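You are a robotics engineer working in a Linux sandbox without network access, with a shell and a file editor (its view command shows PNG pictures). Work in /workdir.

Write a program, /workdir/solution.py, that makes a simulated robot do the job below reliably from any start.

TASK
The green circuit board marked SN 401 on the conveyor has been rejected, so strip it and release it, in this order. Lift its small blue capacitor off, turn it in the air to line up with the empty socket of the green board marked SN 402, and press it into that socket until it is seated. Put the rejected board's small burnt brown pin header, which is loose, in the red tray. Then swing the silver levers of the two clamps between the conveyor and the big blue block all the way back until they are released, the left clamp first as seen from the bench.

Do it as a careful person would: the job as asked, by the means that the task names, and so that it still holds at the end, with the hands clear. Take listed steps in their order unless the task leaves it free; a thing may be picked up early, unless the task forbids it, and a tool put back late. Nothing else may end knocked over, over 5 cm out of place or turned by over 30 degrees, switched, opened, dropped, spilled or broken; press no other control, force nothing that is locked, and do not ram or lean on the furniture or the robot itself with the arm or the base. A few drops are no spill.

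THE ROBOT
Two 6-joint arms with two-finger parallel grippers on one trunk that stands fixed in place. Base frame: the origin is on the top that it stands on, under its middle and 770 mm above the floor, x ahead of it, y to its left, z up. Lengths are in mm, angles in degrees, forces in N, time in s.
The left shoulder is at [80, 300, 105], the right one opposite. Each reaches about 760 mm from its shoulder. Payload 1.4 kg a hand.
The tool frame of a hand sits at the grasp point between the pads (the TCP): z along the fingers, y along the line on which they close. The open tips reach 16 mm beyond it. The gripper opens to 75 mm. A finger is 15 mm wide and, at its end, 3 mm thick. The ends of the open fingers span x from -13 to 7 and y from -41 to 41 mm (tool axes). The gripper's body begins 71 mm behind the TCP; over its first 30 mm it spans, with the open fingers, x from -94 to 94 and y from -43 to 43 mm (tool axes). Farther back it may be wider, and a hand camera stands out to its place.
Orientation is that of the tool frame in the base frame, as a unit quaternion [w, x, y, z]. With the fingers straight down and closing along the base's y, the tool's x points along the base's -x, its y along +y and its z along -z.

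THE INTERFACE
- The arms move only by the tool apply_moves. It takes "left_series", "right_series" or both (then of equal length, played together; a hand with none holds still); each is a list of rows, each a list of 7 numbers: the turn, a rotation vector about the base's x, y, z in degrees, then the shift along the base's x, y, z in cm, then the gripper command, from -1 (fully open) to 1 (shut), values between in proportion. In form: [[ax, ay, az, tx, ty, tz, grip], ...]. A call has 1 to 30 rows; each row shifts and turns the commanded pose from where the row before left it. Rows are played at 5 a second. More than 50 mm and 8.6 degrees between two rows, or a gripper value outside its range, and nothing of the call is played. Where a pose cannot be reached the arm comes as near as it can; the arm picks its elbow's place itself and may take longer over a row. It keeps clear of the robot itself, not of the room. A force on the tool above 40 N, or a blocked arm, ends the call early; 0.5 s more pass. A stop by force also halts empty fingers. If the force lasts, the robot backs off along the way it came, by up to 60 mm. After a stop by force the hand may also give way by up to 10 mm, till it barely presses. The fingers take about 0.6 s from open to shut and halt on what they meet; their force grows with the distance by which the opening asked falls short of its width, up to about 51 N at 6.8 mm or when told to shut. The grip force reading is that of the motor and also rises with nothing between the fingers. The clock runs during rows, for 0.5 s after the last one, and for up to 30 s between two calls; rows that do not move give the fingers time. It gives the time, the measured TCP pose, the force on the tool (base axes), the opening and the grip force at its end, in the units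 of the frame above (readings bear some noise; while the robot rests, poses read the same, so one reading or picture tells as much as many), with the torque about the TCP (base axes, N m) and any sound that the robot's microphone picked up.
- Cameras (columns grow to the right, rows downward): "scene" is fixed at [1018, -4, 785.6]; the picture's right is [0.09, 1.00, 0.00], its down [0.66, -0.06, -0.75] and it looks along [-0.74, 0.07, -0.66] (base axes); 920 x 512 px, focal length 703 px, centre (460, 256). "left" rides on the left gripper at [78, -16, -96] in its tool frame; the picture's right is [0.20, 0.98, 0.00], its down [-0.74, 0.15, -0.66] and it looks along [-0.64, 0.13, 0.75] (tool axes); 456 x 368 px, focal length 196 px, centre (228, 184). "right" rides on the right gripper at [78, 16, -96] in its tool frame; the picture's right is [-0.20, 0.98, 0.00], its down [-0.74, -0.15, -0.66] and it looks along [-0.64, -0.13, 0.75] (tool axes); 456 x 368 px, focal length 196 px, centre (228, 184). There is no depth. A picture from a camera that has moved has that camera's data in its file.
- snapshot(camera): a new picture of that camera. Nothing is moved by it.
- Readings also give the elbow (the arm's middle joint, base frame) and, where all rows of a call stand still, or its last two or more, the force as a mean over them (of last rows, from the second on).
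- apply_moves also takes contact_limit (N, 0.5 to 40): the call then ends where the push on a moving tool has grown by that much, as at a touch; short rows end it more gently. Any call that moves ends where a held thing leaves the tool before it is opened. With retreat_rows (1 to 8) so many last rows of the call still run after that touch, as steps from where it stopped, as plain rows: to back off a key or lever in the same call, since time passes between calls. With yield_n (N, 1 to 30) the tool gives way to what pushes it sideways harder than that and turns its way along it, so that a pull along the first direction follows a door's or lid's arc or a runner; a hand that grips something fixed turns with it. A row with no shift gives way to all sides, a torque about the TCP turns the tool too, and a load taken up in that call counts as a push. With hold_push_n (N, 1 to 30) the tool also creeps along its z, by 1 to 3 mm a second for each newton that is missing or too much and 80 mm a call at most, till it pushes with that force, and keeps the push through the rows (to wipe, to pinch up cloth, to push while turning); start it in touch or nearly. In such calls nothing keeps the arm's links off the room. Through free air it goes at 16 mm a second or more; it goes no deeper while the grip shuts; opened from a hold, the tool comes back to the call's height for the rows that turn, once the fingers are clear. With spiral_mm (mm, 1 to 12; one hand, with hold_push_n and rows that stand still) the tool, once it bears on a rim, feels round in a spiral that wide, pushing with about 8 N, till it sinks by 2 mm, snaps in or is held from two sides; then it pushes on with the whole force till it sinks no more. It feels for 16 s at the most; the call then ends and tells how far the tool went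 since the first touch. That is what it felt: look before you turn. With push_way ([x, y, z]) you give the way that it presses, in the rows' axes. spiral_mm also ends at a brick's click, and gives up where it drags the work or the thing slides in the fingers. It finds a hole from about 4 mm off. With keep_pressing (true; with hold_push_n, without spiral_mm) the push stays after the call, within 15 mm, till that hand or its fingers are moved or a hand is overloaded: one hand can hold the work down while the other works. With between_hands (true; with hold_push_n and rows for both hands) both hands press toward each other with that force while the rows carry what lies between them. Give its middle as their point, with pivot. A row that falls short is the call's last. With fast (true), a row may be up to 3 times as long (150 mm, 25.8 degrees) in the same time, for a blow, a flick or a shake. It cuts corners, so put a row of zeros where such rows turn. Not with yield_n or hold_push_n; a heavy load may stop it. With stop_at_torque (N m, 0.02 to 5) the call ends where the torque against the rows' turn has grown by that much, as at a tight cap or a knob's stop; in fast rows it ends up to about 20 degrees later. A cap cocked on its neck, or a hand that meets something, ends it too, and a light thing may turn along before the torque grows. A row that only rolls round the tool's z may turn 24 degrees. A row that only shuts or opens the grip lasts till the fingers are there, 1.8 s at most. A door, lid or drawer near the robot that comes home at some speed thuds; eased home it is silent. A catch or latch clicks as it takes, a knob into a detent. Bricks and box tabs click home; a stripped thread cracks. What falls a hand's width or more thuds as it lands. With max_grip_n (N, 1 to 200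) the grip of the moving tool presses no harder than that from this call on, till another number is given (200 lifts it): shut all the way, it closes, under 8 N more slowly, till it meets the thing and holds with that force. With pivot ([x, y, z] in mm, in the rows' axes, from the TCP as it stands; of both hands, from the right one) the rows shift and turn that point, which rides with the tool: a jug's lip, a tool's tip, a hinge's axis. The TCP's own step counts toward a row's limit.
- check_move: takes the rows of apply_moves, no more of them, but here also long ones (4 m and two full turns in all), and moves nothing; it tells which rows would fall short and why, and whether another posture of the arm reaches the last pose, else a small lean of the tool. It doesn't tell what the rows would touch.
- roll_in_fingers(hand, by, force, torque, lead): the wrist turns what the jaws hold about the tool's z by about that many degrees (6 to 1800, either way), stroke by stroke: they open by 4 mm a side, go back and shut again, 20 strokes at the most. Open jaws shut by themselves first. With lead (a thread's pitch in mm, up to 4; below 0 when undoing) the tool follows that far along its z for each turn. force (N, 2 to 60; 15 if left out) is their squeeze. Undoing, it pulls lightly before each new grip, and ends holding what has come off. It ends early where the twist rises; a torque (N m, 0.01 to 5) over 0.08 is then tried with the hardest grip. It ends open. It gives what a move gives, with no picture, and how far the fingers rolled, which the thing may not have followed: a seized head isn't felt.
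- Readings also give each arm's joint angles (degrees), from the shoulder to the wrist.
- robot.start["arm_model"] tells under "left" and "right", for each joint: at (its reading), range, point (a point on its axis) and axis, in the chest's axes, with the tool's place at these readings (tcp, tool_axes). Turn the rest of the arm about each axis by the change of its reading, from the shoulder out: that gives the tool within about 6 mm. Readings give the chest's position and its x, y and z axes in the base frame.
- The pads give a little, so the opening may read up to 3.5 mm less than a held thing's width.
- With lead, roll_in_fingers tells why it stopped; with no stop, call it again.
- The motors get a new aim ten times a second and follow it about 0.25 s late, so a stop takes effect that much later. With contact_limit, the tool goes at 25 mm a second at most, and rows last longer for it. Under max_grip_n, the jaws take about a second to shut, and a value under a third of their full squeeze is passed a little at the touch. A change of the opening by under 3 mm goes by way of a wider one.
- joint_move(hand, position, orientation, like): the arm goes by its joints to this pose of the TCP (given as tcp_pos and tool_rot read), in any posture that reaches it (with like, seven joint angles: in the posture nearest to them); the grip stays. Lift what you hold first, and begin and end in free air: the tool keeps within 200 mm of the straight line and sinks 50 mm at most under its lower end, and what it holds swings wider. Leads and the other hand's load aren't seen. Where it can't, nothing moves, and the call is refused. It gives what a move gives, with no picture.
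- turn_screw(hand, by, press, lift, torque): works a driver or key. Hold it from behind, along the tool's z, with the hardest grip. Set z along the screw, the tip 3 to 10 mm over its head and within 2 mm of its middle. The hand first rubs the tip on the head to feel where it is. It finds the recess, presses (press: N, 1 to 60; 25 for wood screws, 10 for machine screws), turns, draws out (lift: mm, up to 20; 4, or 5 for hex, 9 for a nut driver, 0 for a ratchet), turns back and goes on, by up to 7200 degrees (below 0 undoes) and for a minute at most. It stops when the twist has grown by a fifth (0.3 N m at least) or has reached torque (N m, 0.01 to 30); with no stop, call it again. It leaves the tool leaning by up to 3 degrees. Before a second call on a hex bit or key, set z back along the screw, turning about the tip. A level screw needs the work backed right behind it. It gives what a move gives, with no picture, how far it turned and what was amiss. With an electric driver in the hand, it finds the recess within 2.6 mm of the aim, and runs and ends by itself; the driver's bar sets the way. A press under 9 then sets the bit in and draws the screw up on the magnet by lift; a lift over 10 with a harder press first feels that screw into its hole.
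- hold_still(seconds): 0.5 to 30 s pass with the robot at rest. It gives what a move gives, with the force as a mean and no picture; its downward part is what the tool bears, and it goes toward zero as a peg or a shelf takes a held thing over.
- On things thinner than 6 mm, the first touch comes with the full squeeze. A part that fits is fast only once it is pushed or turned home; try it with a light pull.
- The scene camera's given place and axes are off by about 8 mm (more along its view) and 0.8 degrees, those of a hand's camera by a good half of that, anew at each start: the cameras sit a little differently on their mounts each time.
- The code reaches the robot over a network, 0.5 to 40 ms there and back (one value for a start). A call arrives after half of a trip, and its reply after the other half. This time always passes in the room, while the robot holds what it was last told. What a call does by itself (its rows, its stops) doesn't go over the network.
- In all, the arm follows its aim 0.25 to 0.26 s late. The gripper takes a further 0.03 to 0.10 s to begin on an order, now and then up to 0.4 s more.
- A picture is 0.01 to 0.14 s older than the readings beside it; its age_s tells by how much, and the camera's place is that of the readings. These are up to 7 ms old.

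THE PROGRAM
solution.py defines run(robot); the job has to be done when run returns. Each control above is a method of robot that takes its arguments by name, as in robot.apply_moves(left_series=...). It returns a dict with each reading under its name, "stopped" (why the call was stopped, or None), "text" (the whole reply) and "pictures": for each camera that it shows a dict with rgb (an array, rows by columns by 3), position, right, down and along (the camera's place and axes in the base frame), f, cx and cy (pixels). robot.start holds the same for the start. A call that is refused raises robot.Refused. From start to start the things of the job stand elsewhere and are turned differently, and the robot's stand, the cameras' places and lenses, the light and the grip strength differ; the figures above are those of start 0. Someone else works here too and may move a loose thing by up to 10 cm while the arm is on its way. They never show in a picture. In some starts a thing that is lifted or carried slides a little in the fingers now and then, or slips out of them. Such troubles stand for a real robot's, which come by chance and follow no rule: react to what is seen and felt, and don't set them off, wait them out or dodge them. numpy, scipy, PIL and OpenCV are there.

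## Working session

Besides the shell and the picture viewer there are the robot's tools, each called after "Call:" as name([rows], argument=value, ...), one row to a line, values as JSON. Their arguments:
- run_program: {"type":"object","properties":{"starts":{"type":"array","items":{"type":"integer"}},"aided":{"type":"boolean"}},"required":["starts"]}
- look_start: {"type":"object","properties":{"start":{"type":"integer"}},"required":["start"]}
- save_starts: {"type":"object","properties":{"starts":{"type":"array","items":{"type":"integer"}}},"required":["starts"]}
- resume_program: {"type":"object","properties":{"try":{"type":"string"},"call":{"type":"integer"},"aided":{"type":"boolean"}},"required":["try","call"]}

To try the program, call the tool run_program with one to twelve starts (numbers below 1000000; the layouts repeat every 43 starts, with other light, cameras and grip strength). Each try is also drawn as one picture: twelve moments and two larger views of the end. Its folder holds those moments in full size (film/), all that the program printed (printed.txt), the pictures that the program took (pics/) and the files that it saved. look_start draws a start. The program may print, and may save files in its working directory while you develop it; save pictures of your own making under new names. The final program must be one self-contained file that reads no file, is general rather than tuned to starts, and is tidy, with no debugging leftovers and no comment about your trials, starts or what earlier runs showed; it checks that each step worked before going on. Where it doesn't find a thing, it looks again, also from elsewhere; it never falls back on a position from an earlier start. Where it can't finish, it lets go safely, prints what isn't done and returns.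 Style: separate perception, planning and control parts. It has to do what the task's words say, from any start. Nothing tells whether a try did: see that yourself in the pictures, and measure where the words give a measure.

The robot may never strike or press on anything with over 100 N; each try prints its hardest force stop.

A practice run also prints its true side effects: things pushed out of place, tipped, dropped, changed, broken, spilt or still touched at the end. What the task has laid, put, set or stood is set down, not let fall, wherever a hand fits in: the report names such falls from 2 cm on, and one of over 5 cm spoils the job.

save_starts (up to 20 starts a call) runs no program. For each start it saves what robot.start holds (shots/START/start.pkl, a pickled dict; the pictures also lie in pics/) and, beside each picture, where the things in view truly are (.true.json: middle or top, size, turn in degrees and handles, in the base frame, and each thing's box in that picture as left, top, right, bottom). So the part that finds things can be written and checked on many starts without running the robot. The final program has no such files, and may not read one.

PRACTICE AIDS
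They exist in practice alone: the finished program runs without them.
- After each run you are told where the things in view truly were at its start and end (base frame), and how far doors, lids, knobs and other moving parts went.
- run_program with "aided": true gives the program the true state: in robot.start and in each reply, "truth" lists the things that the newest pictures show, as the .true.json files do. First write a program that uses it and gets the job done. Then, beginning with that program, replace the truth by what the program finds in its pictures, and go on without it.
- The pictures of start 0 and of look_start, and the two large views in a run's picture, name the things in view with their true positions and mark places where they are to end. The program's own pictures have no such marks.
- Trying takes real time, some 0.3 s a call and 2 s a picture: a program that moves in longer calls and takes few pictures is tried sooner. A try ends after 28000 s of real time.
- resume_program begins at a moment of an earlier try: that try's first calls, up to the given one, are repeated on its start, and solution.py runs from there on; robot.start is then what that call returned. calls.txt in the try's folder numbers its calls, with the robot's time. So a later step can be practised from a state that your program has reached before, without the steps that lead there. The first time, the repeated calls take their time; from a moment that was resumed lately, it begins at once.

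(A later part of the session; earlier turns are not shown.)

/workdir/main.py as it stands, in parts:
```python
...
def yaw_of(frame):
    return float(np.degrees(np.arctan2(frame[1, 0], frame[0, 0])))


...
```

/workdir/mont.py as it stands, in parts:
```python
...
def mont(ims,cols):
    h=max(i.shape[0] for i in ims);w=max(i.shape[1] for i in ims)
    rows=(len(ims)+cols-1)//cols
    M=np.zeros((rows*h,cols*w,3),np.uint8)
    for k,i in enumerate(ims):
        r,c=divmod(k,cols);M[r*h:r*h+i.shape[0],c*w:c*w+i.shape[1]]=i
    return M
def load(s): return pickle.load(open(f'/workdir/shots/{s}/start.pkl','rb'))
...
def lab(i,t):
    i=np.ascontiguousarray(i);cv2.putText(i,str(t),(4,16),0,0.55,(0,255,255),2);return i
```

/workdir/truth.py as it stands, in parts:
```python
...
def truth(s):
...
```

```bash
cd /workdir; cat kin.py dev.py mont.py viz.py truth.py fing.py build.sh; cat solution.py
```

```text
import numpy as np,pickle
from scipy.spatial.transform import Rotation as Rot
from scipy.optimize import least_squares
st=pickle.load(open('/workdir/shots/0/start.pkl','rb'))
class Arm:
    def __init__(s,m,chest):
        idx=[0,1,3,4,5,6]
        s.at=np.array(m['at'])[idx];s.rng=np.array(m['range'])[idx]
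        s.pt=np.array(m['point'])[idx]+chest;s.ax=np.array(m['axis'])[idx]
        s.ax/=np.linalg.norm(s.ax,axis=1)[:,None]
        s.tcp=np.array(m['tcp'])+chest;s.R=Rot.from_matrix(np.array(m['tool_axes']).T).as_matrix()
    def fk(s,q,full=False):
        R=np.eye(3);t=np.zeros(3);P=[];A=[]
        Rs=Rot.from_rotvec(s.ax*np.radians(q-s.at)[:,None]).as_matrix()
        for i in range(6):
            P.append(R@s.pt[i]+t);A.append(R@s.ax[i])
            t=t+R@(s.pt[i]-Rs[i]@s.pt[i]);R=R@Rs[i]
        if full: return R@s.tcp+t,R@s.R,np.array(P),np.array(A)
        return R@s.tcp+t,R@s.R
    def ik(s,p,R,q0=None,it=60):
        q=s.at.copy() if q0 is None else q0.copy()
        for k in range(it):
            pp,RR,P,A=s.fk(q,True)
            e=np.r_[p-pp,200*Rot.from_matrix(R@RR.T).as_rotvec()]
            if np.linalg.norm(e)<0.05:break
            J=np.r_[np.cross(A,pp-P).T,200*A.T]
            d=np.linalg.solve(J.T@J+25*np.eye(6),J.T@e)
            d*=min(1,0.4/np.abs(d).max())
            q=np.clip(q+np.degrees(d),s.rng[:,0],s.rng[:,1])
        return q,np.linalg.norm(e)
arms={h:Arm(st['arm_model'][h],np.array(st['chest position'])) for h in ['left','right']}
def tool(yaw,tilt,roll=0):
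    R0=np.diag([-1.,1,-1])
    return Rot.from_euler('z',yaw,degrees=True).as_matrix()@Rot.from_euler('y',-tilt,degrees=True).as_matrix()@R0@Rot.from_euler('z',roll,degrees=True).as_matrix()
import numpy as np,pickle
from scipy.spatial.transform import Rotation as Rot
def tool(yaw,tilt,roll=0):
    R0=np.diag([-1.,1,-1])
    return Rot.from_euler('z',yaw,degrees=True).as_matrix()@Rot.from_euler('y',-tilt,degrees=True).as_matrix()@R0@Rot.from_euler('z',roll,degrees=True).as_matrix()
def quat(R):
    x,y,z,w=Rot.from_matrix(R).as_quat();return [float(w),float(x),float(y),float(z)]
def mat(q): return Rot.from_quat([q[1],q[2],q[3],q[0]]).as_matrix()
class D:
    def __init__(s,robot): s.robot=robot;s.log=[];s.r=robot.start
    def jm(s,h,p,*o):
        try: r=s.robot.joint_move(hand=h,position=[float(v) for v in p],orientation=quat(tool(*o)))
        except s.robot.Refused as e: print('refused',p,o,e);return False
        s.r=r
        if r['stopped']: print(h,p,o,r['stopped'])
        return True
    def mv(s,h,rows,**k):
        s.r=s.robot.apply_moves(**{h+'_series':[[float(v) for v in r] for r in rows]},**k);return s.r
    def snap(s,c):
        r=s.robot.snapshot(camera=c);s.log.append((c,r['pictures'][c],s.r))
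    def save(s): pickle.dump(s.log,open('log.pkl','wb'))
import sys,cv2,numpy as np,pickle
def mont(ims,cols):
    h=max(i.shape[0] for i in ims);w=max(i.shape[1] for i in ims)
    rows=(len(ims)+cols-1)//cols
    M=np.zeros((rows*h,cols*w,3),np.uint8)
    for k,i in enumerate(ims):
        r,c=divmod(k,cols);M[r*h:r*h+i.shape[0],c*w:c*w+i.shape[1]]=i
    return M
def load(s): return pickle.load(open(f'/workdir/shots/{s}/start.pkl','rb'))
def proj(p,P):
    d=np.asarray(P,float)-p['position']
    return np.stack([p['cx']+p['f']*(d@p['right'])/(d@p['along']),p['cy']+p['f']*(d@p['down'])/(d@p['along'])],-1)
def lab(i,t):
    i=np.ascontiguousarray(i);cv2.putText(i,str(t),(4,16),0,0.55,(0,255,255),2);return i
from mont import *
import main as M
def draw(view,models,scale=3,crop=None,margin=15):
    im=cv2.resize(np.clip(view.rgb[...,::-1],0,255).astype(np.uint8),None,fx=scale,fy=scale,interpolation=cv2.INTER_CUBIC)
    allp=[]
    for k,(parts,fr) in enumerate(models):
        pr=M.probe_edges(view,parts,fr,2,[m for j,m in enumerate(models) if j!=k])
        if pr is None: continue
        r,w,_=M.edge_terms(pr,fr,fr[:3,3],0.8)
        px=view.project(M.apply(fr,pr.points))[0];allp.append(px)
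        for p,rr,ww in zip(px,r,w):
            q=((p+.5)*scale-.5)*16
            cv2.circle(im,(int(q[0]),int(q[1])),20,(255,0,255) if (ww>.5 and abs(rr)<.7) else (0,0,255),-1,cv2.LINE_AA,4)
    if crop is True and allp:
        a=np.concatenate(allp);lo=np.maximum(a.min(0)-margin,0).astype(int);hi=(a.max(0)+margin).astype(int);crop=(lo[0],lo[1],hi[0],hi[1])
    if crop and crop is not True: im=im[crop[1]*scale:crop[3]*scale,crop[0]*scale:crop[2]*scale]
    return im
import json,pickle
from viz import *
def truth(s):
    T={}
    for k in [k for k in range(60) if k%43==s%43]:
        for c in ['scene','left','right']:
            for t in json.load(open(f'/workdir/shots/{k}/pics/000_{c}.true.json'))['things']:
                T.setdefault(t['name'],t)
    c=T['blue capacitor']['centre'];o=dict(rej=M.flat_pose([c[0],c[1],157],-90),tray=M.flat_pose([*T['reject tray']['centre'][:2],0],T['reject tray']['yaw']))
    if 'board SN 402 socket' in T: t=T['board SN 402 socket'];o['spare']=M.flat_pose([*t['top'][:2],1.6],t['yaw'])
    return o
from truth import *
from dev import mat
import glob
from scipy.optimize import least_squares
np.set_printoptions(precision=1,suppress=True,linewidth=150)
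def mount(h):
    sg=1 if h=='left' else -1
    A=np.array([[.2*sg,.98,0],[-.74,.15*sg,-.66],[-.64,.13*sg,.75]]).T
    return M.pose([78.3,-16.3*sg,-96.3],M.Rotation.from_matrix(A).as_matrix())
L=pickle.load(open('runs/007_start0/log.pkl','rb'))
X=np.mean([M.inverse(M.pose(r['left_tcp_pos'],mat(r['left_tool_rot'])))@M.View(p).camera for c,p,r in L[:19]],0)
print(np.round(X,4).tolist())
X[:3,:3]=M.Rotation.from_matrix(X[:3,:3]).as_matrix()
def mkview(h,p):
    p=dict(p)
    if h=='right': p['rgb']=p['rgb'][:,::-1].copy()
    v=M.View(p);v.camera=X;return v
v=mkview('left',L[9][1])
pix=[[(60,190),(118,148),(197,50),(212,52),(213,100),(196,200)],[(625,280),(631,180),(652,130),(667,129),(740,245),(800,312)]]
dep=[[95,106,136,136,130,118],[118,130,141,141,111,100]]
V=[]
for f,dd in zip(pix,dep):
    u=(np.array(f)+.5)/4-.5+[120,135]
    V.append(M.apply(X,np.c_[(u-v.centre)/v.focal,np.ones(len(u))]*np.array(dd)[:,None]))
V=np.array(V)
def parts(V,w=75):
    o=[]
    for k,f in enumerate(V):
        f=f+[0,(1,-1)[k]*(75-w)/2,0];ins=(f[0]+f[-1])/2
        o+=[M.Part(a,b,M.DARK,'line',ins) for a,b in zip(f,f[1:])]
    return o
data=[(0,mkview('left',L[i][1]),L[i][2]['left_gripper_width']) for i in (9,10,11)]
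n=1;names=['s0']
for f in sorted(glob.glob('runs/0[01][09]_*/log.pkl')):
    Lg=pickle.load(open(f,'rb'))
    for h in ('left','right'):
        c,p,r=[e for e in Lg if e[0]==h][0];data.append((n,mkview(h,p),75));n+=1;names.append(f[5:-8]+h)
F=[None]*n
for i,v,w in data:
    if w==75:
        fs=[M.fit_model([v],parts(V),np.eye(4),[5,5,5,.5,.5,.5],10,start=M.pose([dx,dy,0])) for dx in(-8,0,8) for dy in (-8,0,8)]
        f=max(fs,key=lambda f:f.count);F[i]=f.pose
for rnd in range(4):
    obs=[]
    for i,v,w in data:
        P=parts(V,w);pr=M.probe_edges(v,P,F[i],4,[]);px=v.project(M.apply(F[i],pr.points))[0];c=np.sum(px*pr.normals,1)
        for wd in [2,1.5,1,.8,.8,.8,.8]:
            g=pr.offsets-c[:,None];pull=pr.response*np.exp(-.5*(g/wd)**2);m=pull.sum(1);c=c+(pull*g).sum(1)/(m+1e-9)
        a=np.array([P[j].low for j in pr.part]);b=np.array([P[j].high for j in pr.part])
        t=np.linalg.norm(pr.points-a,axis=1)/np.linalg.norm(b-a,axis=1);k=m>1
        obs.append((i,v,w,pr.part[k],t[k],pr.normals[k],c[k]))
    V0=V.copy()
    def res(x):
        Vx=x[:36].reshape(2,6,3);Y=x[36:].reshape(-1,6);o=[]
        for i,v,w,pi,t,nn,c in obs:
            k=pi//5;j=pi%5;P=Vx[k,j]*(1-t[:,None])+Vx[k,j+1]*t[:,None];P[:,1]+=(1-2*k)*(75-w)/2
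            o.append(np.sum(v.project(M.apply(M.pose(Y[i,:3],M.turn(Y[i,3:])),P))[0]*nn,1)-c)
        sym=[(Vx[0,2]+Vx[0,3])/2-(Vx[1,2]+Vx[1,3])/2*[1,-1,1]]
        return np.r_[np.concatenate(o)*2,(Y/[5,5,5,.4,.4,.4]).ravel(),(Vx-V0).ravel()/6,np.ravel(sym)/.3]
    s=least_squares(res,np.r_[V.ravel(),np.ravel([np.r_[f[:3,3],M.turn_of(f)] for f in F])],loss='soft_l1')
    V=s.x[:36].reshape(2,6,3);Y=s.x[36:].reshape(-1,6);F=[M.pose(y[:3],M.turn(y[3:])) for y in Y]
    print(np.median(np.abs(s.fun))/2)
print(V);print(Y);print(Y.mean(0),Y.std(0))
pickle.dump((V,X,dict(zip(names,F))),open('fing.pkl','wb'))
cv2.imwrite('v/m.png',mont([draw(v,[(parts(V,w),F[i])],3,(130,120,330,215)) for i,v,w in data[1:10]],3))
cd /workdir; cat src/*.py > main.py
import sys,os
sys.path.insert(0,'/workdir')
from dev import *
from truth import truth
from kin import arms
def run(robot):
    d=D(robot);s=int(os.getcwd().split('start')[-1]);T=truth(s)
    S=T['spare'][:3,3];C=T['rej'][:3,3]
    for h,sg in (('left',1),('right',-1)):
        def go(p,*o):
            q,e=arms[h].ik(np.array(p,float),tool(*o))
            if e>1: return False
            if d.jm(h,p,*o): d.mv(h,[[0,0,0,0,0,0,-1]]);d.snap(h);return True
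        d.mv(h,[[0,0,0,-4,0,3,-1]]*2)
        go([200,sg*140,70],-sg*60,-5)
        rad=np.degrees(np.arctan2(S[1]-sg*300,S[0]-60))
        for dy,t,up in ((0,15,110),(-60,35,90),(60,35,90),(0,45,70)):
            y=np.radians(rad+dy)
            go(S+[-20*np.cos(y),-20*np.sin(y),up],rad+dy,t)
        d.jm(h,[330,sg*150,260],-sg*20,30)
        rad=np.degrees(np.arctan2(C[1]-sg*300,C[0]-60))
        for dy,t,back,up in ((0,30,110,110),(-sg*20,45,50,85),(0,55,10,75)):
            y=np.radians(rad+dy)
            go(C+[-back*np.cos(y),-back*np.sin(y),up],rad+dy,t)
        d.jm(h,[330,sg*330,260],0,30)
    d.log.insert(0,('start',None,robot.start))
    d.save()
```

View /workdir/start0/pics/000_scene.png

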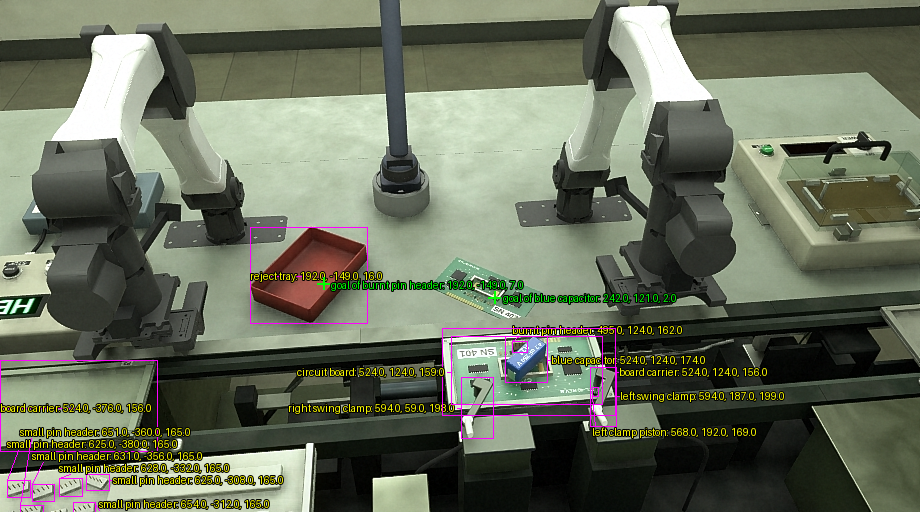

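```bash
cd /workdir; python -c "
import pickle,numpy as np,json
st=pickle.load(open('shots/0/start.pkl','rb'))
for k,v in st.items():
    if k=='pictures': print(k,{c:[kk for kk in p] for c,p in v.items()})
    else: print(k,v)
print(open('shots/0/pics/000_scene.true.json').read()[:5000])
"; cat armerr.txt | head -70; ls runs runs/010_start3 runs/010_start3/film
```

```text
stopped None
text time: 0.0
left_tcp_pos: [397.0, 296.9, 132.7]
left_tool_rot: [-0.002, -0.002, 1.0, -0.003]
left_ft_force: [-1.1, -0.5, 0.9]
left_torque: [-0.02, 0.02, 0.02]
left_gripper_width: 75.0
left_gripper_force: 0.1
left_joint angles: [0.3, 24.9, 0.0, 72.4, 82.9, 89.6, 0.5]
left_elbow: [191.0, 299.0, 344.0]
right_tcp_pos: [398.3, -297.6, 130.9]
right_tool_rot: [0.001, 0.002, 1.0, 0.003]
right_ft_force: [-0.5, 0.5, -0.6]
right_torque: [-0.03, -0.02, -0.02]
right_gripper_width: 75.0
right_gripper_force: 0.0
right_joint angles: [0.2, 24.9, 0.0, 72.8, 82.2, 89.7, 0.4]
right_elbow: [191.0, -299.1, 345.1]
chest position: [0.0, 0.1, 104.9]
chest axes: [[1.0, 0.0, 0.0], [0.0, 1.0, 0.0], [0.0, 0.0, 1.0]]
time 0.0
left_tcp_pos [397.0, 296.9, 132.7]
left_tool_rot [-0.002, -0.002, 1.0, -0.003]
left_ft_force [-1.1, -0.5, 0.9]
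left_torque [-0.02, 0.02, 0.02]
left_gripper_width 75.0
left_gripper_force 0.1
left_joint angles [0.3, 24.9, 0.0, 72.4, 82.9, 89.6, 0.5]
left_elbow [191.0, 299.0, 344.0]
right_tcp_pos [398.3, -297.6, 130.9]
right_tool_rot [0.001, 0.002, 1.0, 0.003]
right_ft_force [-0.5, 0.5, -0.6]
right_torque [-0.03, -0.02, -0.02]
right_gripper_width 75.0
right_gripper_force 0.0
right_joint angles [0.2, 24.9, 0.0, 72.8, 82.2, 89.7, 0.4]
right_elbow [191.0, -299.1, 345.1]
chest position [0.0, 0.1, 104.9]
chest axes [[1.0, 0.0, 0.0], [0.0, 1.0, 0.0], [0.0, 0.0, 1.0]]
pictures {'scene': ['position', 'right', 'down', 'along', 'f', 'cx', 'cy', 'age_s', 'rgb'], 'right': ['position', 'right', 'down', 'along', 'f', 'cx', 'cy', 'age_s', 'rgb'], 'left': ['position', 'right', 'down', 'along', 'f', 'cx', 'cy', 'age_s', 'rgb']}
arm_model {'left': {'at': [0.28, 24.92, 0.0, 72.4, 82.86, 89.6, 0.46], 'range': [[-148.0, 173.0], [-88.0, 118.0], [0.0, 0.0], [2.0, 175.0], [-88.0, 88.0], [2.0, 178.0], [-118.0, 118.0]], 'point': [[60.0, 300.0, -40.9], [80.0, 299.9, 0.0], [80.0, 299.9, 0.0], [191.3, 299.3, 239.4], [441.9, 298.1, 267.7], [481.2, 298.0, 193.6], [441.5, 297.9, 158.4]], 'axis': [[0.0, 0.0, -1.0], [0.0048, 1.0, 0.0], [0.0, 0.0, 0.0], [0.0048, 1.0, 0.0], [0.0048, 1.0, 0.0], [1.0, -0.0048, -0.0033], [0.0033, 0.0069, 1.0]], 'slides': [False, False, False, False, False, False, False], 'tcp': [397.1, 296.9, 27.6], 'tool_axes': [[-1.0, -0.0033, 0.0033], [-0.0033, 1.0, -0.0069], [-0.0033, -0.0069, -1.0]]}, 'right': {'at': [0.22, 24.87, 0.0, 72.81, 82.21, 89.71, 0.45], 'range': [[-148.0, 173.0], [-88.0, 118.0], [0.0, 0.0], [2.0, 175.0], [-88.0, 88.0], [2.0, 178.0], [-118.0, 118.0]], 'point': [[60.0, -300.0, -40.9], [80.0, -299.9, 0.0], [80.0, -299.9, 0.0], [191.0, -299.5, 239.6], [441.8, -298.5, 266.3], [481.5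, -298.4, 192.4], [442.1, -298.3, 157.0]], 'axis': [[0.0, 0.0, 1.0], [-0.0039, 1.0, 0.0], [0.0, 0.0, 0.0], [-0.0039, 1.0, 0.0], [-0.0039, 1.0, 0.0], [-1.0, -0.0039, -0.0021], [0.0021, 0.005, -1.0]], 'slides': [False, False, False, False, False, False, False], 'tcp': [398.3, -297.5, 25.9], 'tool_axes': [[-1.0, 0.004, -0.0021], [0.0039, 1.0, 0.005], [0.0021, 0.005, -1.0]]}}
{"time_s": 0.0, "things": [{"name": "blue capacitor", "centre": [524.0, 124.0, 174.0], "size": [50.0, 19.0, 22.0], "yaw": -48.0, "tilt": 0, "foot_top_z": [163.0, 185.0], "box": [505, 336, 547, 382]}, {"name": "board SN 402 socket", "top": [242.0, 121.0, 2.0], "size": [52.0, 21.0], "yaw": 53.0}, {"name": "burnt pin header", "centre": [495.0, 124.0, 162.0], "size": [18.0, 10.0, 11.0], "yaw": -90.0, "tilt": 0, "foot_top_z": [157.0, 168.0], "box": [512, 341, 527, 352]}, {"name": "reject tray", "centre": [192.0, -149.0, 16.0], "size": [160.0, 110.0, 32.0], "yaw": -32.0, "tilt": 0, "foot_top_z": [0.0, 32.0], "box": [250, 227, 367, 323]}, {"name": "left swing clamp", "centre": [594.0, 187.0, 199.0], "handles": [[634.0, 176.0, 212.0]], "moves": "turns", "axis": [0.0, 0.0, 1.0], "pivot": [617.0, 176.0, 198.0], "now": 58.0, "shut_open": [0.0, 58.0], "box": [590, 367, 616, 426]}, {"name": "right swing clamp", "centre": [594.0, 59.0, 198.0], "handles": [[634.0, 48.0, 210.0]], "moves": "turns", "axis": [0.0, 0.0, 1.0], "pivot": [617.0, 49.0, 196.0], "now": 58.0, "shut_open": [0.0, 58.0], "box": [461, 377, 493, 438]}, {"name": "board carrier", "centre": [524.0, -376.0, 156.0], "size": [178.0, 100.0, 9.0], "yaw": -90.0, "tilt": 0, "foot_top_z": [151.0, 160.0], "box": [0, 360, 157, 451]}, {"name": "left clamp piston", "centre": [568.0, 192.0, 169.0], "moves": "slides", "axis": [0.0, 0.0, -1.0], "now": 1.6, "shut_open":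 [0.0, 4.0], "box": [592, 387, 598, 396]}, {"name": "board carrier", "centre": [524.0, 124.0, 156.0], "size": [178.0, 100.0, 9.0], "yaw": -90.0, "tilt": 0, "foot_top_z": [151.0, 160.0], "box": [442, 328, 615, 415]}, {"name": "circuit board", "centre": [524.0, 124.0, 159.0], "size": [158.0, 82.0, 8.0], "yaw": -90.0, "tilt": 0, "foot_top_z": [155.0, 163.0], "box": [451, 336, 602, 404]}, {"name": "small pin header", "centre": [625.0, -308.0, 165.0], "size": [18.0, 10.0, 11.0], "yaw": -115.0, "tilt": 0, "foot_top_z": [160.0, 171.0], "box": [86, 474, 109, 490]}, {"name": "small pin header", "centre": [628.0, -332.0, 165.0], "size": [18.0, 10.0, 11.0], "yaw": -68.0, "tilt": 0, "foot_top_z": [160.0, 171.0], "box": [59, 478, 82, 496]}, {"name": "small pin header", "centre": [631.0, -356.0, 165.0], "size": [18.0, 10.0, 11.0], "yaw": -71.0, "tilt": 0, "foot_top_z": [160.0, 171.0], "box": [32, 484, 54, 501]}, {"name": "small pin header", "centre": [625.0, -380.0, 165.0], "size": [18.0, 10.0, 11.0], "yaw": -74.0, "tilt": 0, "foot_top_z": [160.0, 171.0], "box": [7, 480, 30, 497]}, {"name": "small pin header", "centre": [654.0, -312.0, 165.0], "size": [18.0, 10.0, 11.0], "yaw": -77.0, "tilt": 0, "foot_top_z": [160.0, 171.0], "box": [73, 502, 95, 512]}, {"name": "small pin header", "centre": [651.0, -360.0, 165.0], "size": [18.0, 10.0, 11.0], "yaw": -83.0, "tilt": 0, "foot_top_z": [160.0, 171.0], "box": [20, 505, 43, 512]}]}
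2 l 1 spa 0.74 143 dp [ -1.8 -11.9  -0.7] dr [-2.3 -2.4 -3.1] dq [ 2.7 -1.4  0.8 -2.7  0.5 -0.3] fk 0.3
2 l 2 spa 0.87 398 dp [ -1.8 -11.6   2.8] dr [-1.  -3.8 -2.6] dq [ 2.8 -1.4  1.3 -3.1  2.2 -0.3] fk 0.4
2 l 3 spa 0.87 398 dp [  0.2 -10.1   3.1] dr [-1.  -4.8 -2.2] dq [ 2.5 -2.4  2.1 -4.2  1.9 -0.1] fk 0.3
2 l 4 spa 0.90 484 dp [ -5.9 -12.4   4.6] dr [-0.6 -2.3 -2.3] dq [ 2.9 -0.3 -0.1 -1.1  1.8  0.4] fk 0.5
2 l 5 spa 0.92 402 dp [-3.6 -9.8 10.3] dr [-0.3 -4.5 -1.4] dq [ 3.9 -1.9  0.7 -2.2  4.  -0.4] fk 0.3
2 l 6 rej 0.68 330 dp [-0.9 -3.   8.1] dr [ 1.8 -4.2 -1. ] dq [ 1.2 -3.4  4.7 -4.4  2.1 -1.8] fk 0.2
2 l 7 rej 0.79 394 dp [-4.  -5.4 10.3] dr [ 1.8 -3.8 -1. ] dq [ 1.5 -2.6  3.2 -3.6  2.1 -2.2] fk 0.7
2 right 8 spare fail None
2 r 9 spa 0.88 401 dp [  4.5 -10.   -7.4] dr [-2.4  1.  -0.6] dq [-1.1  1.2 -0.3  1.7  0.3 -0.6] fk 0.2
2 r 10 spa 0.88 471 dp [  7.6 -10.5  -8.6] dr [-2.7  0.1 -0.5] dq [-1.2  1.   0.4  0.6  0.9 -1. ] fk 0.3
2 r 11 spa 0.90 430 dp [ 1.7 -9.  -7.7] dr [-3.1  1.9 -0.6] dq [-0.8  2.1 -1.8  3.5  0.6 -0.3] fk 0.3
2 r 12 spa 0.87 455 dp [  5.3  -8.4 -12.8] dr [-2.6  1.6 -0.6] dq [-1.4  2.  -0.6  1.7 -0.5 -0.6] fk 0.6
17 l 1 spa 0.77 204 dp [-3.3 -0.7 -3.2] dr [-1.4  0.5 -0.2] dq [ 0.  -0.9  1.4 -1.3 -1.1 -0.3] fk 0.2
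17 l 2 spa 0.94 447 dp [-0.5  0.1 -1.8] dr [-1.2  0.7 -0.5] dq [-0.8 -0.1  0.5 -0.4 -1.6 -0.9] fk 0.4
17 l 3 spa 0.88 482 dp [-1.1 -1.  -0.9] dr [-1.  -0.5 -0.2] dq [-0.2 -0.6  1.1 -1.  -0.9 -0.5] fk 0.4
17 l 4 spa 0.91 455 dp [-2.  -0.4 -2.9] dr [-0.6  1.  -0.1] dq [-0.3  0.1  0.3 -0.2 -1.1 -0.3] fk 0.2
17 l 5 spa 0.89 405 dp [-1.5 -0.3 -1.2] dr [-0.6  0.  -1. ] dq [-0.6 -0.5  0.8 -0.6 -1.6 -0.7] fk 0.3
17 l 6 rej 0.70 310 dp [-0.6  1.   1.4] dr [-0.1  0.  -0.2] dq [-0.1 -0.2  0.2  0.1 -0.3 -0.1] fk 1.0
17 l 7 rej 0.70 453 dp [-0.9 -1.1 -0.4] dr [ 0.   0.1 -0.8] dq [-0.1 -0.1  0.1  0.1 -0.7 -0.5] fk 0.6
17 right 8 spare fail None
17 r 9 spa 0.91 405 dp [-2.8  8.2 -4.8] dr [ 2.2 -1.9 -0.8] dq [ 1.  -1.4  4.1 -4.4  1.4  1.8] fk 0.5
17 r 10 spa 0.89 463 dp [-7.1  6.6 -6.5] dr [ 0.1 -1.  -1.1] dq [ 1.4 -2.1  5.3 -5.2  1.4  2.7] fk 0.4
17 r 11 spa 0.88 490 dp [-5.7  7.8 -1.3] dr [ 1.8 -0.6 -0.8] dq [ 1.3 -0.1  1.6 -3.3  1.2  1.7] fk 0.5
3 l 1 spa 1.00 98 dp [ 3.3 13.8 -4.6] dr [1.5 0.4 1.6] dq [-2.5 -0.1  1.6 -0.1  0.7 -0.9] fk 0.4
3 l 2 spa 0.91 390 dp [ 3.8 12.4 -7.2] dr [3.1 2.5 1.7] dq [-2.   2.3 -1.1  2.7  0.2 -0.3] fk 0.3
3 l 3 spa 0.84 410 dp [ 1.9 11.8 -7.4] dr [2.8 3.2 2. ] dq [-1.7  2.5 -1.4  3.2  0.4  0.1] fk 0.2
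3 l 4 spa 0.91 494 dp [ 8.1 14.2 -8.5] dr [3.5 1.1 1.7] dq [-2.2  1.9 -0.3  1.5  0.7 -0.6] fk 0.6
3 l 5 spa 0.85 382 dp [  4.5  12.6 -14.6] dr [2.8 2.7 1.4] dq [-2.5  2.6 -0.4  1.8 -0.8 -0.8] fk 0.3
3 l 6 rej 0.56 177 dp [-1.2  4.1 -7.9] dr [1.4 3.  1.6] dq [-0.3  3.  -3.8  4.   0.7  1.1] fk 0.7
3 l 7 rej 0.66 273 dp [  0.9   5.2 -10.4] dr [1.3 4.2 1.8] dq [-0.5  3.7 -4.7  5.1  0.7  1.2] fk 0.5
3 l 8 rej 0.64 383 dp [  3.9   4.3 -15.6] dr [1.2 3.9 1.3] dq [-0.7  3.4 -3.5  4.2  0.   0.8] fk 0.3
3 right 9 spare fail (0.028125, 9)
3 r 10 spa 0.89 402 dp [ 7.1 -6.2 -4.8] dr [-3.3 -2.   2.9] dq [ 0.1  1.3 -0.7  1.1  2.5 -3.7] fk 0.6
3 r 11 spa 0.92 479 dp [ 7.2 -7.6 -3.8] dr [-4.2 -1.7  2.7] dq [-0.2  0.9  0.1 -0.1  2.4 -4.3] fk 0.6
3 r 12 spa 0.89 413 dp [ 5.7 -3.6 -6.9] dr [-2.7 -2.3  2.5] dq [ 0.4  1.8 -1.8  2.1  3.  -3.3] fk 0.6
3 r 13 spa 0.88 451 dp [ 6.7 -6.9 -9.1] dr [-3.5 -2.5  1.4] dq [-0.2  1.4 -0.1  0.3  1.8 -4. ] fk 0.7
3 r 14 rej 0.68 441 dp [ 3.8  0.3 -8.1] dr [-4.2 -1.   0.7] dq [ 0.7  3.2 -4.9  3.5  2.3 -3.1] fk 0.4
6 l 1 spa 0.90 423 dp [-0.8 -2.9 -4.1] dr [ 1.  -0.7  1. ] dq [ 1.   1.   0.  -0.7  1.   2.1] fk 0.4
6 l 2 spa 0.90 422 dp [-0.2 -0.2 -1.3] dr [0.5 0.2 0.8] dq [ 0.3  0.3  0.  -0.   0.6  1. ] fk 0.4
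6 l 3 spa 0.80 373 dp [-1.  -0.9 -0.4] dr [ 0.  -0.6  0.9] dq [ 0.3 -1.1  1.2 -1.4  0.3  1.3] fk 0.2
6 l 4 spa 0.92 466 dp [-0.9  0.3 -1.5] dr [-0.2  0.3  1.1] dq [-0.1  0.3 -0.   0.4 -0.1  1.2] fk 0.2
6 l 5 spa 0.91 485 dp [-1.2 -0.5 -1. ] dr [0.2 0.2 0.8] dq [0.9 0.  0.  0.2 1.3 1. ] fk 0.4
6 l 6 rej 0.70 310 dp [-0.9 -1.4 -0.5] dr [0.7 0.2 0.6] dq [ 0.6  3.1 -6.3  3.6  1.2  0.5] fk 0.7
6 l 7 rej 0.67 440 dp [-0.6 -2.1 -2.2] dr [0.6 0.6 0.3] dq [ 0.5  1.  -1.6  1.4  0.8  0.2] fk 0.5
6 right 8 spare fail None
6 r 9 spa 0.90 484 dp [-4.3  4.5 -0.4] dr [ 0.6 -1.4  0.6] dq [ 0.9 -0.4  1.4 -2.2  0.8 -0.6] fk 0.3
6 r 10 rej 0.70 474 dp [-1.3  2.3  2.3] dr [-0.2 -1.2  0.1] dq [ 0.5 -1.6  2.9 -2.3  0.9 -0.3] fk 0.3
7 l 1 spa 0.86 442 dp [ 1.8 -0.7 -4.1] dr [-0.4 -0.5 -2.5] dq [ 0.4 -0.1  0.8 -1.4  0.3 -2.2] fk 0.5
7 l 2 spa 0.87 397 dp [ 0.7 -0.4 -3. ] dr [ 0.6 -1.  -2.8] dq [ 1.  -0.1  0.7 -1.   0.6 -2.2] fk 0.4
7 l 3 spa 0.83 436 dp [ 0.8 -2.2 -1.8] dr [-0.7 -2.5 -1.9] dq [ 0.8 -1.2  1.3 -1.7  0.5 -1.5] fk 0.4
7 l 4 spa 0.87 412 dp [-1.3  0.1 -3.2] dr [ 2.   0.1 -2.3] dq [ 0.7  0.9  0.2 -0.5  0.5 -2. ] fk 0.6
7 l 5 rej 0.65 207 dp [-1.  -0.6 -0.4] dr [ 1.6 -1.  -2.5] dq [ 0.7 -0.6  1.  -0.6  0.6 -2.5] fk 0.2
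7 l 6 rej 0.73 328 dp [ 0.  -0.6  0.2] dr [ 2.1 -1.5 -1.6] dq [ 0.8 -0.  -0.2  0.2  1.3 -2.5] fk 0.4
7 l 7 rej 0.68 448 dp [ 0.1 -1.4 -1.3] dr [ 2.6 -0.9 -1.7] dq [ 0.6  0.4 -0.4  0.3  0.8 -2.8] fk 0.7
7 right 8 spare fail (0.04417670682730924, 11)
7 r 9 spa 0.88 414 dp [10.7 -9.4 -9.5] dr [-4.  -4.5 -0.3] dq [ 0.5  0.8  0.8  0.5  5.6 -0.7] fk 0.4
7 r 10 spa 0.91 407 dp [13.7 -8.9 -8.2] dr [-4.7 -5.4 -0.3] dq [ 0.2  2.3 -0.6  1.7  6.  -0.8] fk 0.4
7 r 11 spa 0.87 427 dp [  8.7  -9.5 -13.7] dr [-4.  -2.6 -0.7] dq [-0.1  1.2  0.   1.2  4.1 -0.5] fk 0.4
7 r 12 spa 0.83 446 dp [ 12.8  -8.  -16.1] dr [-4.  -3.4 -2.3] dq [ 0.1  2.2 -0.3  0.8  4.8 -1.5] fk 0.5
7 r 13 rej 0.69 456 dp [  3.6  -1.4 -13.2] dr [-3.8 -0.3 -2.7] dq [ 1.1  2.3 -2.   1.8  4.9 -0.3] fk 0.7
9 l 1 spa 0.84 409 dp [ 3.3  1.2 -2.9] dr [-0.1 -0.5 -4.3] dq [ 0.4 -0.1  0.6 -1.   0.6 -3.9] fk 0.4
9 l 2 spa 0.85 410 dp [ 2.9  2.6 -3.1] dr [ 1.3 -1.3 -4. ] dq [ 0.4  0.2  0.6 -0.5  0.8 -3.9] fk 0.2
9 l 3 spa 0.87 408 dp [ 2.5 -1.5 -2.9] dr [-0.2 -2.2 -3.4] dq [ 0.6  0.3  0.3 -0.5  0.8 -3.5] fk 0.2
9 l 4 spa 0.90 455 dp [ 1.2  4.4 -3. ] dr [ 3.5 -0.5 -3.6] dq [ 0.3  0.6  0.5 -0.4  1.2 -4.1] fk 0.6
9 l 5 spa 0.88 516 dp [ 2.7  2.1 -4.7] dr [ 2.5 -3.  -3.1] dq [ 1.   0.2  0.9 -1.   1.4 -4.3] fk 0.1
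9 l 6 rej 0.58 196 dp [ 0.1  1.1 -2.4] dr [ 2.3 -0.7 -4.3] dq [ 0.4 -0.2  0.8 -0.2  0.1 -4.5] fk 0.4
9 l 7 rej 0.72 351 dp [ 1.2 -0.6 -3. ] dr [ 2.9 -1.6 -2.6] dq [ 0.7  0.4 -0.4  0.6  1.2 -3.7] fk 0.6
9 l 8 rej 0.73 478 dp [ 0.7 -0.9 -4. ] dr [ 3.9 -0.9 -2.4] dq [ 0.7  0.9 -0.7  0.7  0.9 -4.2] fk 0.4
9 right 9 spare fail None
9 r 10 spa 0.91 419 dp [-2.3  0.1 -7.2] dr [-0.   1.7  2.2] dq [-0.4  0.4  1.  -0.8 -2.3 -2.1] fk 0.3
runs:
002_start1
005_start0
006_start0
007_start0
008_start2
008_start3
008_start4
008_start6
008_start7
008_start9
009_start2
010_start17
010_start3
010_start6
010_start7
010_start9

runs/010_start3:
calls.txt
film
film.png
log.pkl
pics
printed.txt
solution.py

runs/010_start3/film:
00_0s.png
01_6s.png
02_6s.png
03_12s.png
04_17s.png
05_17s.png
06_23s.png
07_23s.png
08_29s.png
09_34s.png
10_34s.png
11_34s.png
```

```bash
cd /workdir; export OMP_NUM_THREADS=1; cat > t3.py <<'E'
from mont import *
L=pickle.load(open('runs/010_start9/log.pkl','rb'))
ims=[]
for i,(c,p,r) in enumerate(L):
    if p is None: continue
    print(i,c,r[c+'_tcp_pos'])
    if i in (2,6,7,8): ims.append(lab(cv2.resize(p['rgb'][::-1,::-1,::-1],None,fx=2,fy=2,interpolation=cv2.INTER_CUBIC),i))
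cv2.imwrite('v/m.png',mont(ims,2))
E
python t3.py
```

```text
1 left [199.4, 138.8, 70.4]
2 left [194.1, 124.2, 111.4]
3 left [213.4, 126.0, 91.5]
4 left [185.5, 104.5, 91.4]
5 left [193.4, 123.4, 71.6]
6 left [426.5, 122.2, 267.7]
7 left [489.2, 111.0, 240.4]
8 left [514.7, 78.2, 229.9]
9 right [198.9, -139.2, 70.2]
10 right [199.1, 87.5, 111.9]
11 right [185.0, 102.9, 90.5]
12 right [219.2, 91.3, 91.3]
13 right [198.6, 87.9, 70.6]
14 right [515.3, 66.7, 231.7]
```

View /workdir/v/m.png

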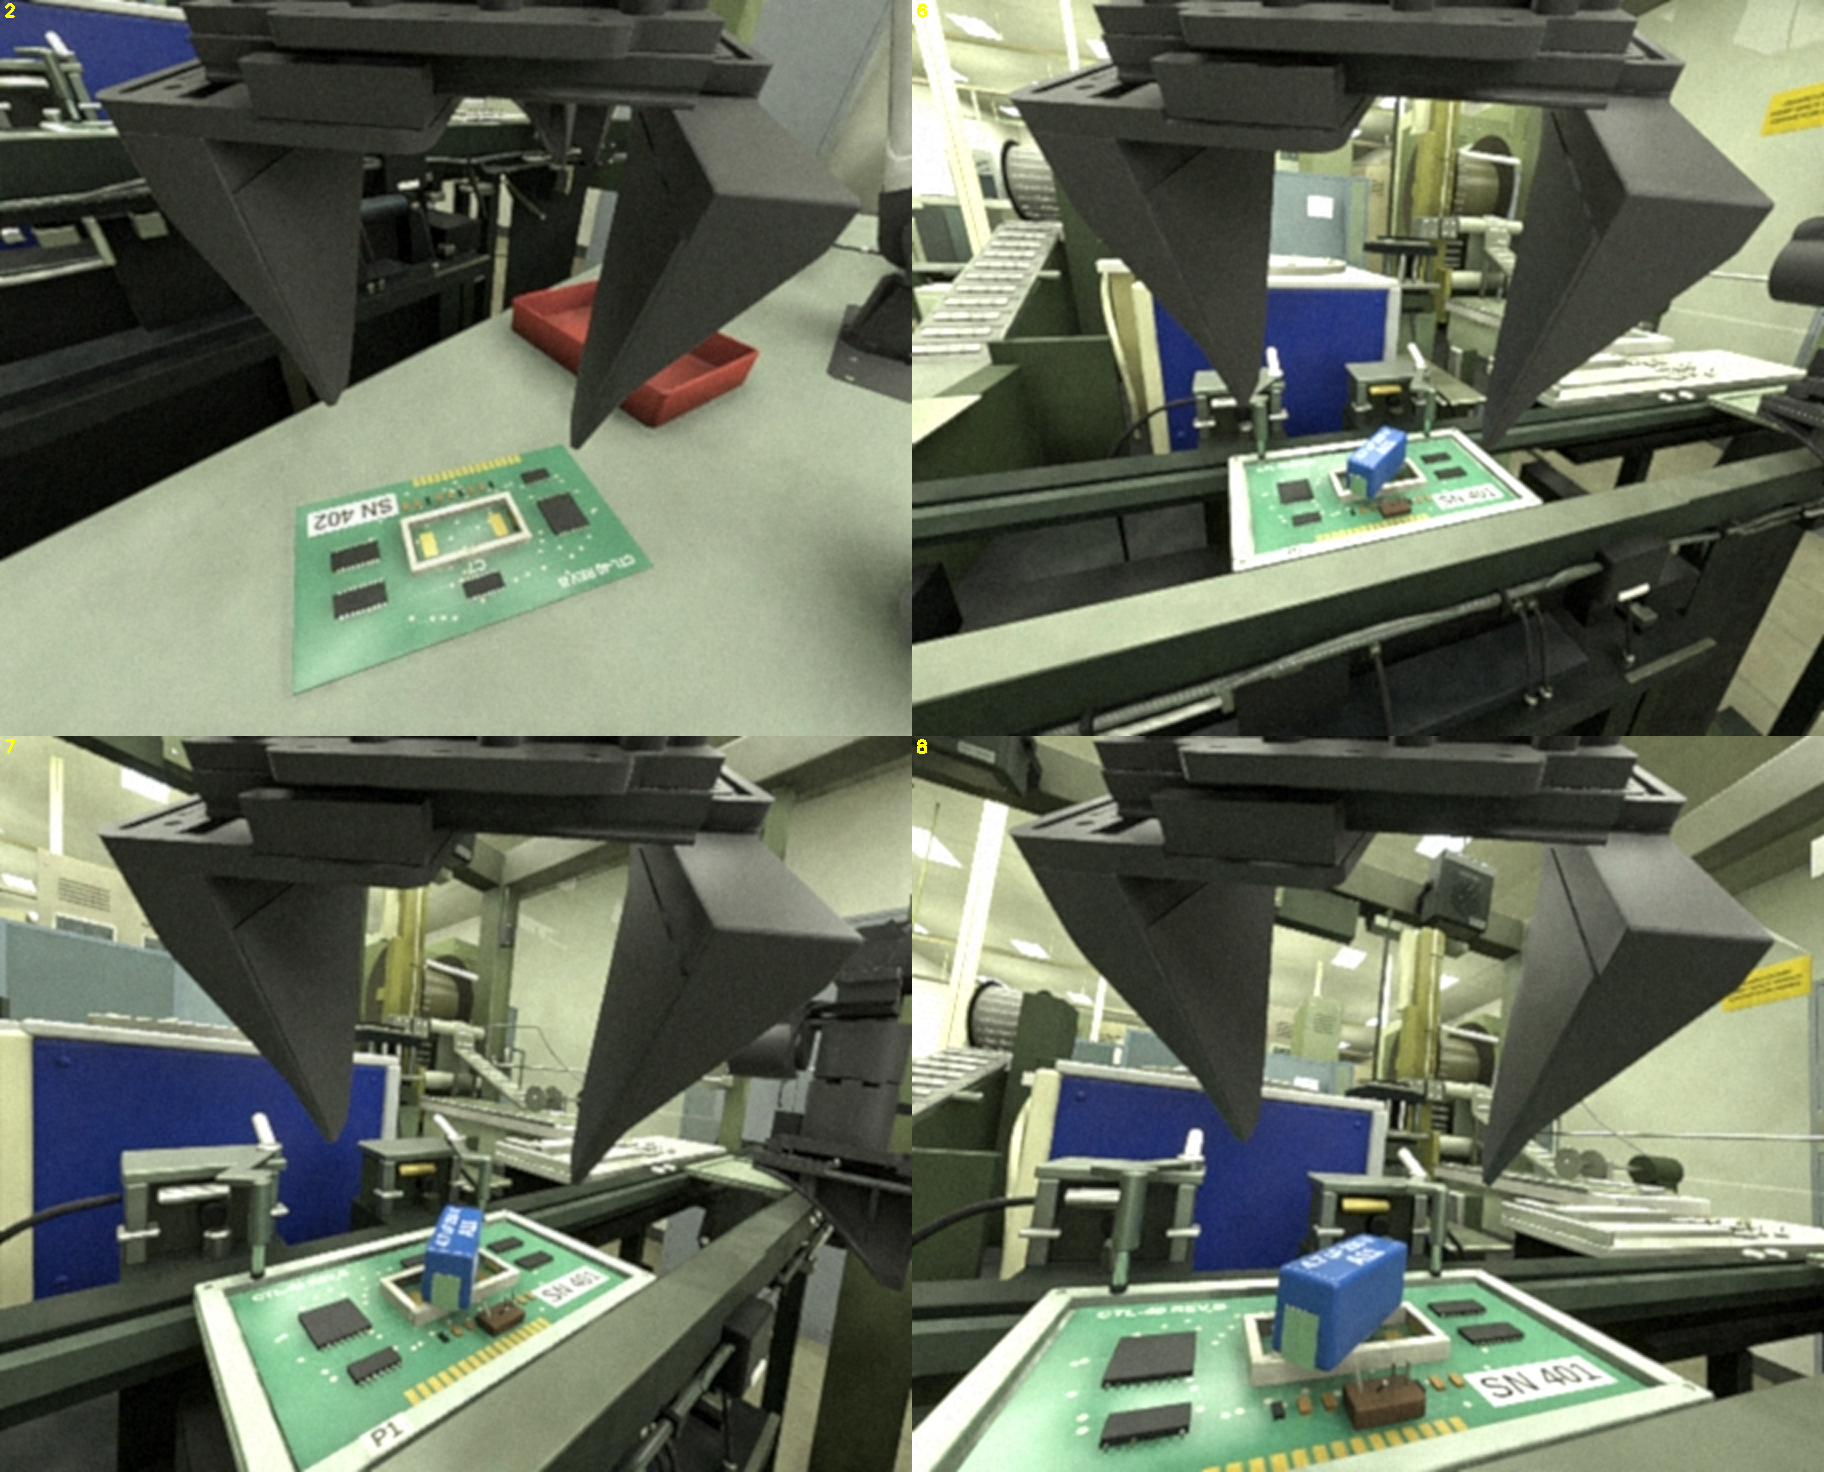

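```bash
cd /workdir; export OMP_NUM_THREADS=1; cat > t3.py <<'E'
from truth import *
L=pickle.load(open('runs/010_start9/log.pkl','rb'))
c,p,r=L[3];print({k:v for k,v in p.items() if k!='rgb'});print(r['text'])
for s in range(43):
    T=truth(s);f=lambda k:(np.round(T[k][:2,3]).astype(int).tolist(),round(M.yaw_of(T[k]))) if k in T else None
    print(s,f('rej')[0],f('spare'),f('tray'))
E
python t3.py; cat runs/010_start9/calls.txt | head -20
```

```text
{'position': array([244.7, 242.6, 126.7]), 'right': array([ 0.9678, -0.2222, -0.1178]), 'down': array([ 0.0524, -0.2798,  0.9586]), 'along': array([-0.246 , -0.934 , -0.2592]), 'f': 195.5, 'cx': 228.0, 'cy': 184.0, 'age_s': 0.022}
time: 6.6
left_tcp_pos: [213.4, 126.0, 91.5]
left_tool_rot: [0.163, 0.794, 0.53, -0.247]
left_ft_force: [0.8, 0.3, 1.6]
left_mean force: [0.49, -0.52, 0.96]
left_torque: [0.02, 0.02, 0.01]
left_gripper_width: 75.0
left_gripper_force: 0.0
left_joint angles: [34.5, -14.6, 0.0, 126.0, 60.7, 56.3, -75.7]
left_elbow: [21.9, 326.0, 359.9]
right_tcp_pos: [398.5, -297.7, 131.1]
right_tool_rot: [0.002, 0.003, 1.0, 0.002]
right_ft_force: [0.2, 0.3, 0.3]
right_mean force: [-0.48, -0.04, -0.32]
right_torque: [0.0, -0.05, 0.01]
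right_gripper_width: 75.0
right_gripper_force: 0.0
right_joint angles: [0.2, 24.8, 0.0, 72.9, 82.1, 89.8, 0.6]
right_elbow: [191.0, -300.2, 345.0]
left joints allow a turn about the tool's z of: [40.0, -210.0]
chest position: [0.0, 0.1, 104.9]
chest axes: [[1.0, 0.0, 0.0], [0.0, 1.0, 0.0], [0.0, 0.0, 1.0]]
0 [524, 124] ([242, 121], 53) ([192, -149], -32)
1 [574, 24] ([282, 171], -5) ([248, -269], -136)
2 [574, 124] ([287, 63], -61) ([315, -224], 95)
3 [524, 74] ([276, 47], 130) ([221, -294], -111)
4 [574, 74] ([262, 141], 149) ([247, -155], -159)
5 [524, 74] ([227, 428], 59) ([266, 185], 6)
6 [574, 24] ([331, 223], 132) ([259, -116], 35)
7 [524, 74] ([209, 142], -1) ([272, -89], 37)
8 [524, 74] ([211, 71], -40) ([219, -221], 0)
9 [524, 74] ([206, 107], 62) ([230, -108], -16)
10 [524, 124] ([205, 252], -90) ([196, 29], 82)
11 [574, 24] ([113, 80], -90) ([241, -204], -93)
12 [574, 74] ([273, 132], -22) ([322, -235], -52)
13 [524, 24] ([285, 193], -92) ([262, -76], 41)
14 [574, 74] ([306, 130], -18) ([305, -181], -20)
15 [574, 74] ([99, 130], -90) ([247, -74], 27)
16 [574, 74] ([311, 144], 51) ([272, -114], -122)
17 [574, 124] ([324, 147], 169) ([251, -246], 109)
18 [524, 74] ([195, 10], -110) ([246, -212], 81)
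19 [524, 74] ([249, 73], 77) ([260, -129], 54)
20 [574, 24] ([253, 262], 3) ([271, 36], -97)
21 [524, 124] ([238, 210], 165) ([218, -137], 22)
22 [524, 74] ([227, 223], 7) ([209, -93], -16)
23 [524, 24] ([253, 170], -106) ([238, -342], -76)
24 [524, 74] None ([267, -216], 2)
25 [524, 74] ([266, 27], 163) ([249, -150], -101)
26 [524, 124] ([282, 85], 170) ([285, -171], 122)
27 [524, 74] ([102, 130], -90) ([199, -114], -135)
28 [524, 74] ([255, -29], 39) ([281, -308], 169)
29 [574, 74] ([254, 228], -57) ([325, -55], 166)
30 [574, 74] ([342, 96], -64) ([334, -297], -100)
31 [524, 74] ([85, 130], -90) ([195, -38], -8)
32 [574, 24] None ([316, -220], -58)
33 [574, 24] ([248, 66], -79) ([292, -402], 15)
34 [524, 74] ([288, 81], 54) ([208, -116], -134)
35 [574, -76] ([243, 222], -127) ([241, -246], -31)
36 [524, 74] ([188, 68], -112) ([220, -148], -32)
37 [524, 74] ([275, 121], -98) ([270, -239], -132)
38 [524, 74] ([197, 210], -58) ([187, -161], -160)
39 [574, 24] ([337, 307], -128) ([302, -40], -99)
40 [524, 124] ([210, 81], 114) ([293, -131], 71)
41 [524, 74] ([208, 170], 167) ([255, -1], -169)
42 [524, 74] ([285, 81], 153) ([258, -100], -148)
1 1.1 s apply_moves
2 2.3 s joint_move
3 3.0 s apply_moves
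4 3.1 s snapshot
5 4.0 s joint_move
6 4.7 s apply_moves
7 4.7 s snapshot
8 5.9 s joint_move
9 6.6 s apply_moves
10 6.6 s snapshot
11 8.3 s joint_move
12 9.0 s apply_moves
13 9.0 s snapshot
14 10.2 s joint_move
15 10.9 s apply_moves
16 10.9 s snapshot
17 12.5 s joint_move
18 13.6 s joint_move
19 14.3 s apply_moves
20 14.3 s snapshot
```

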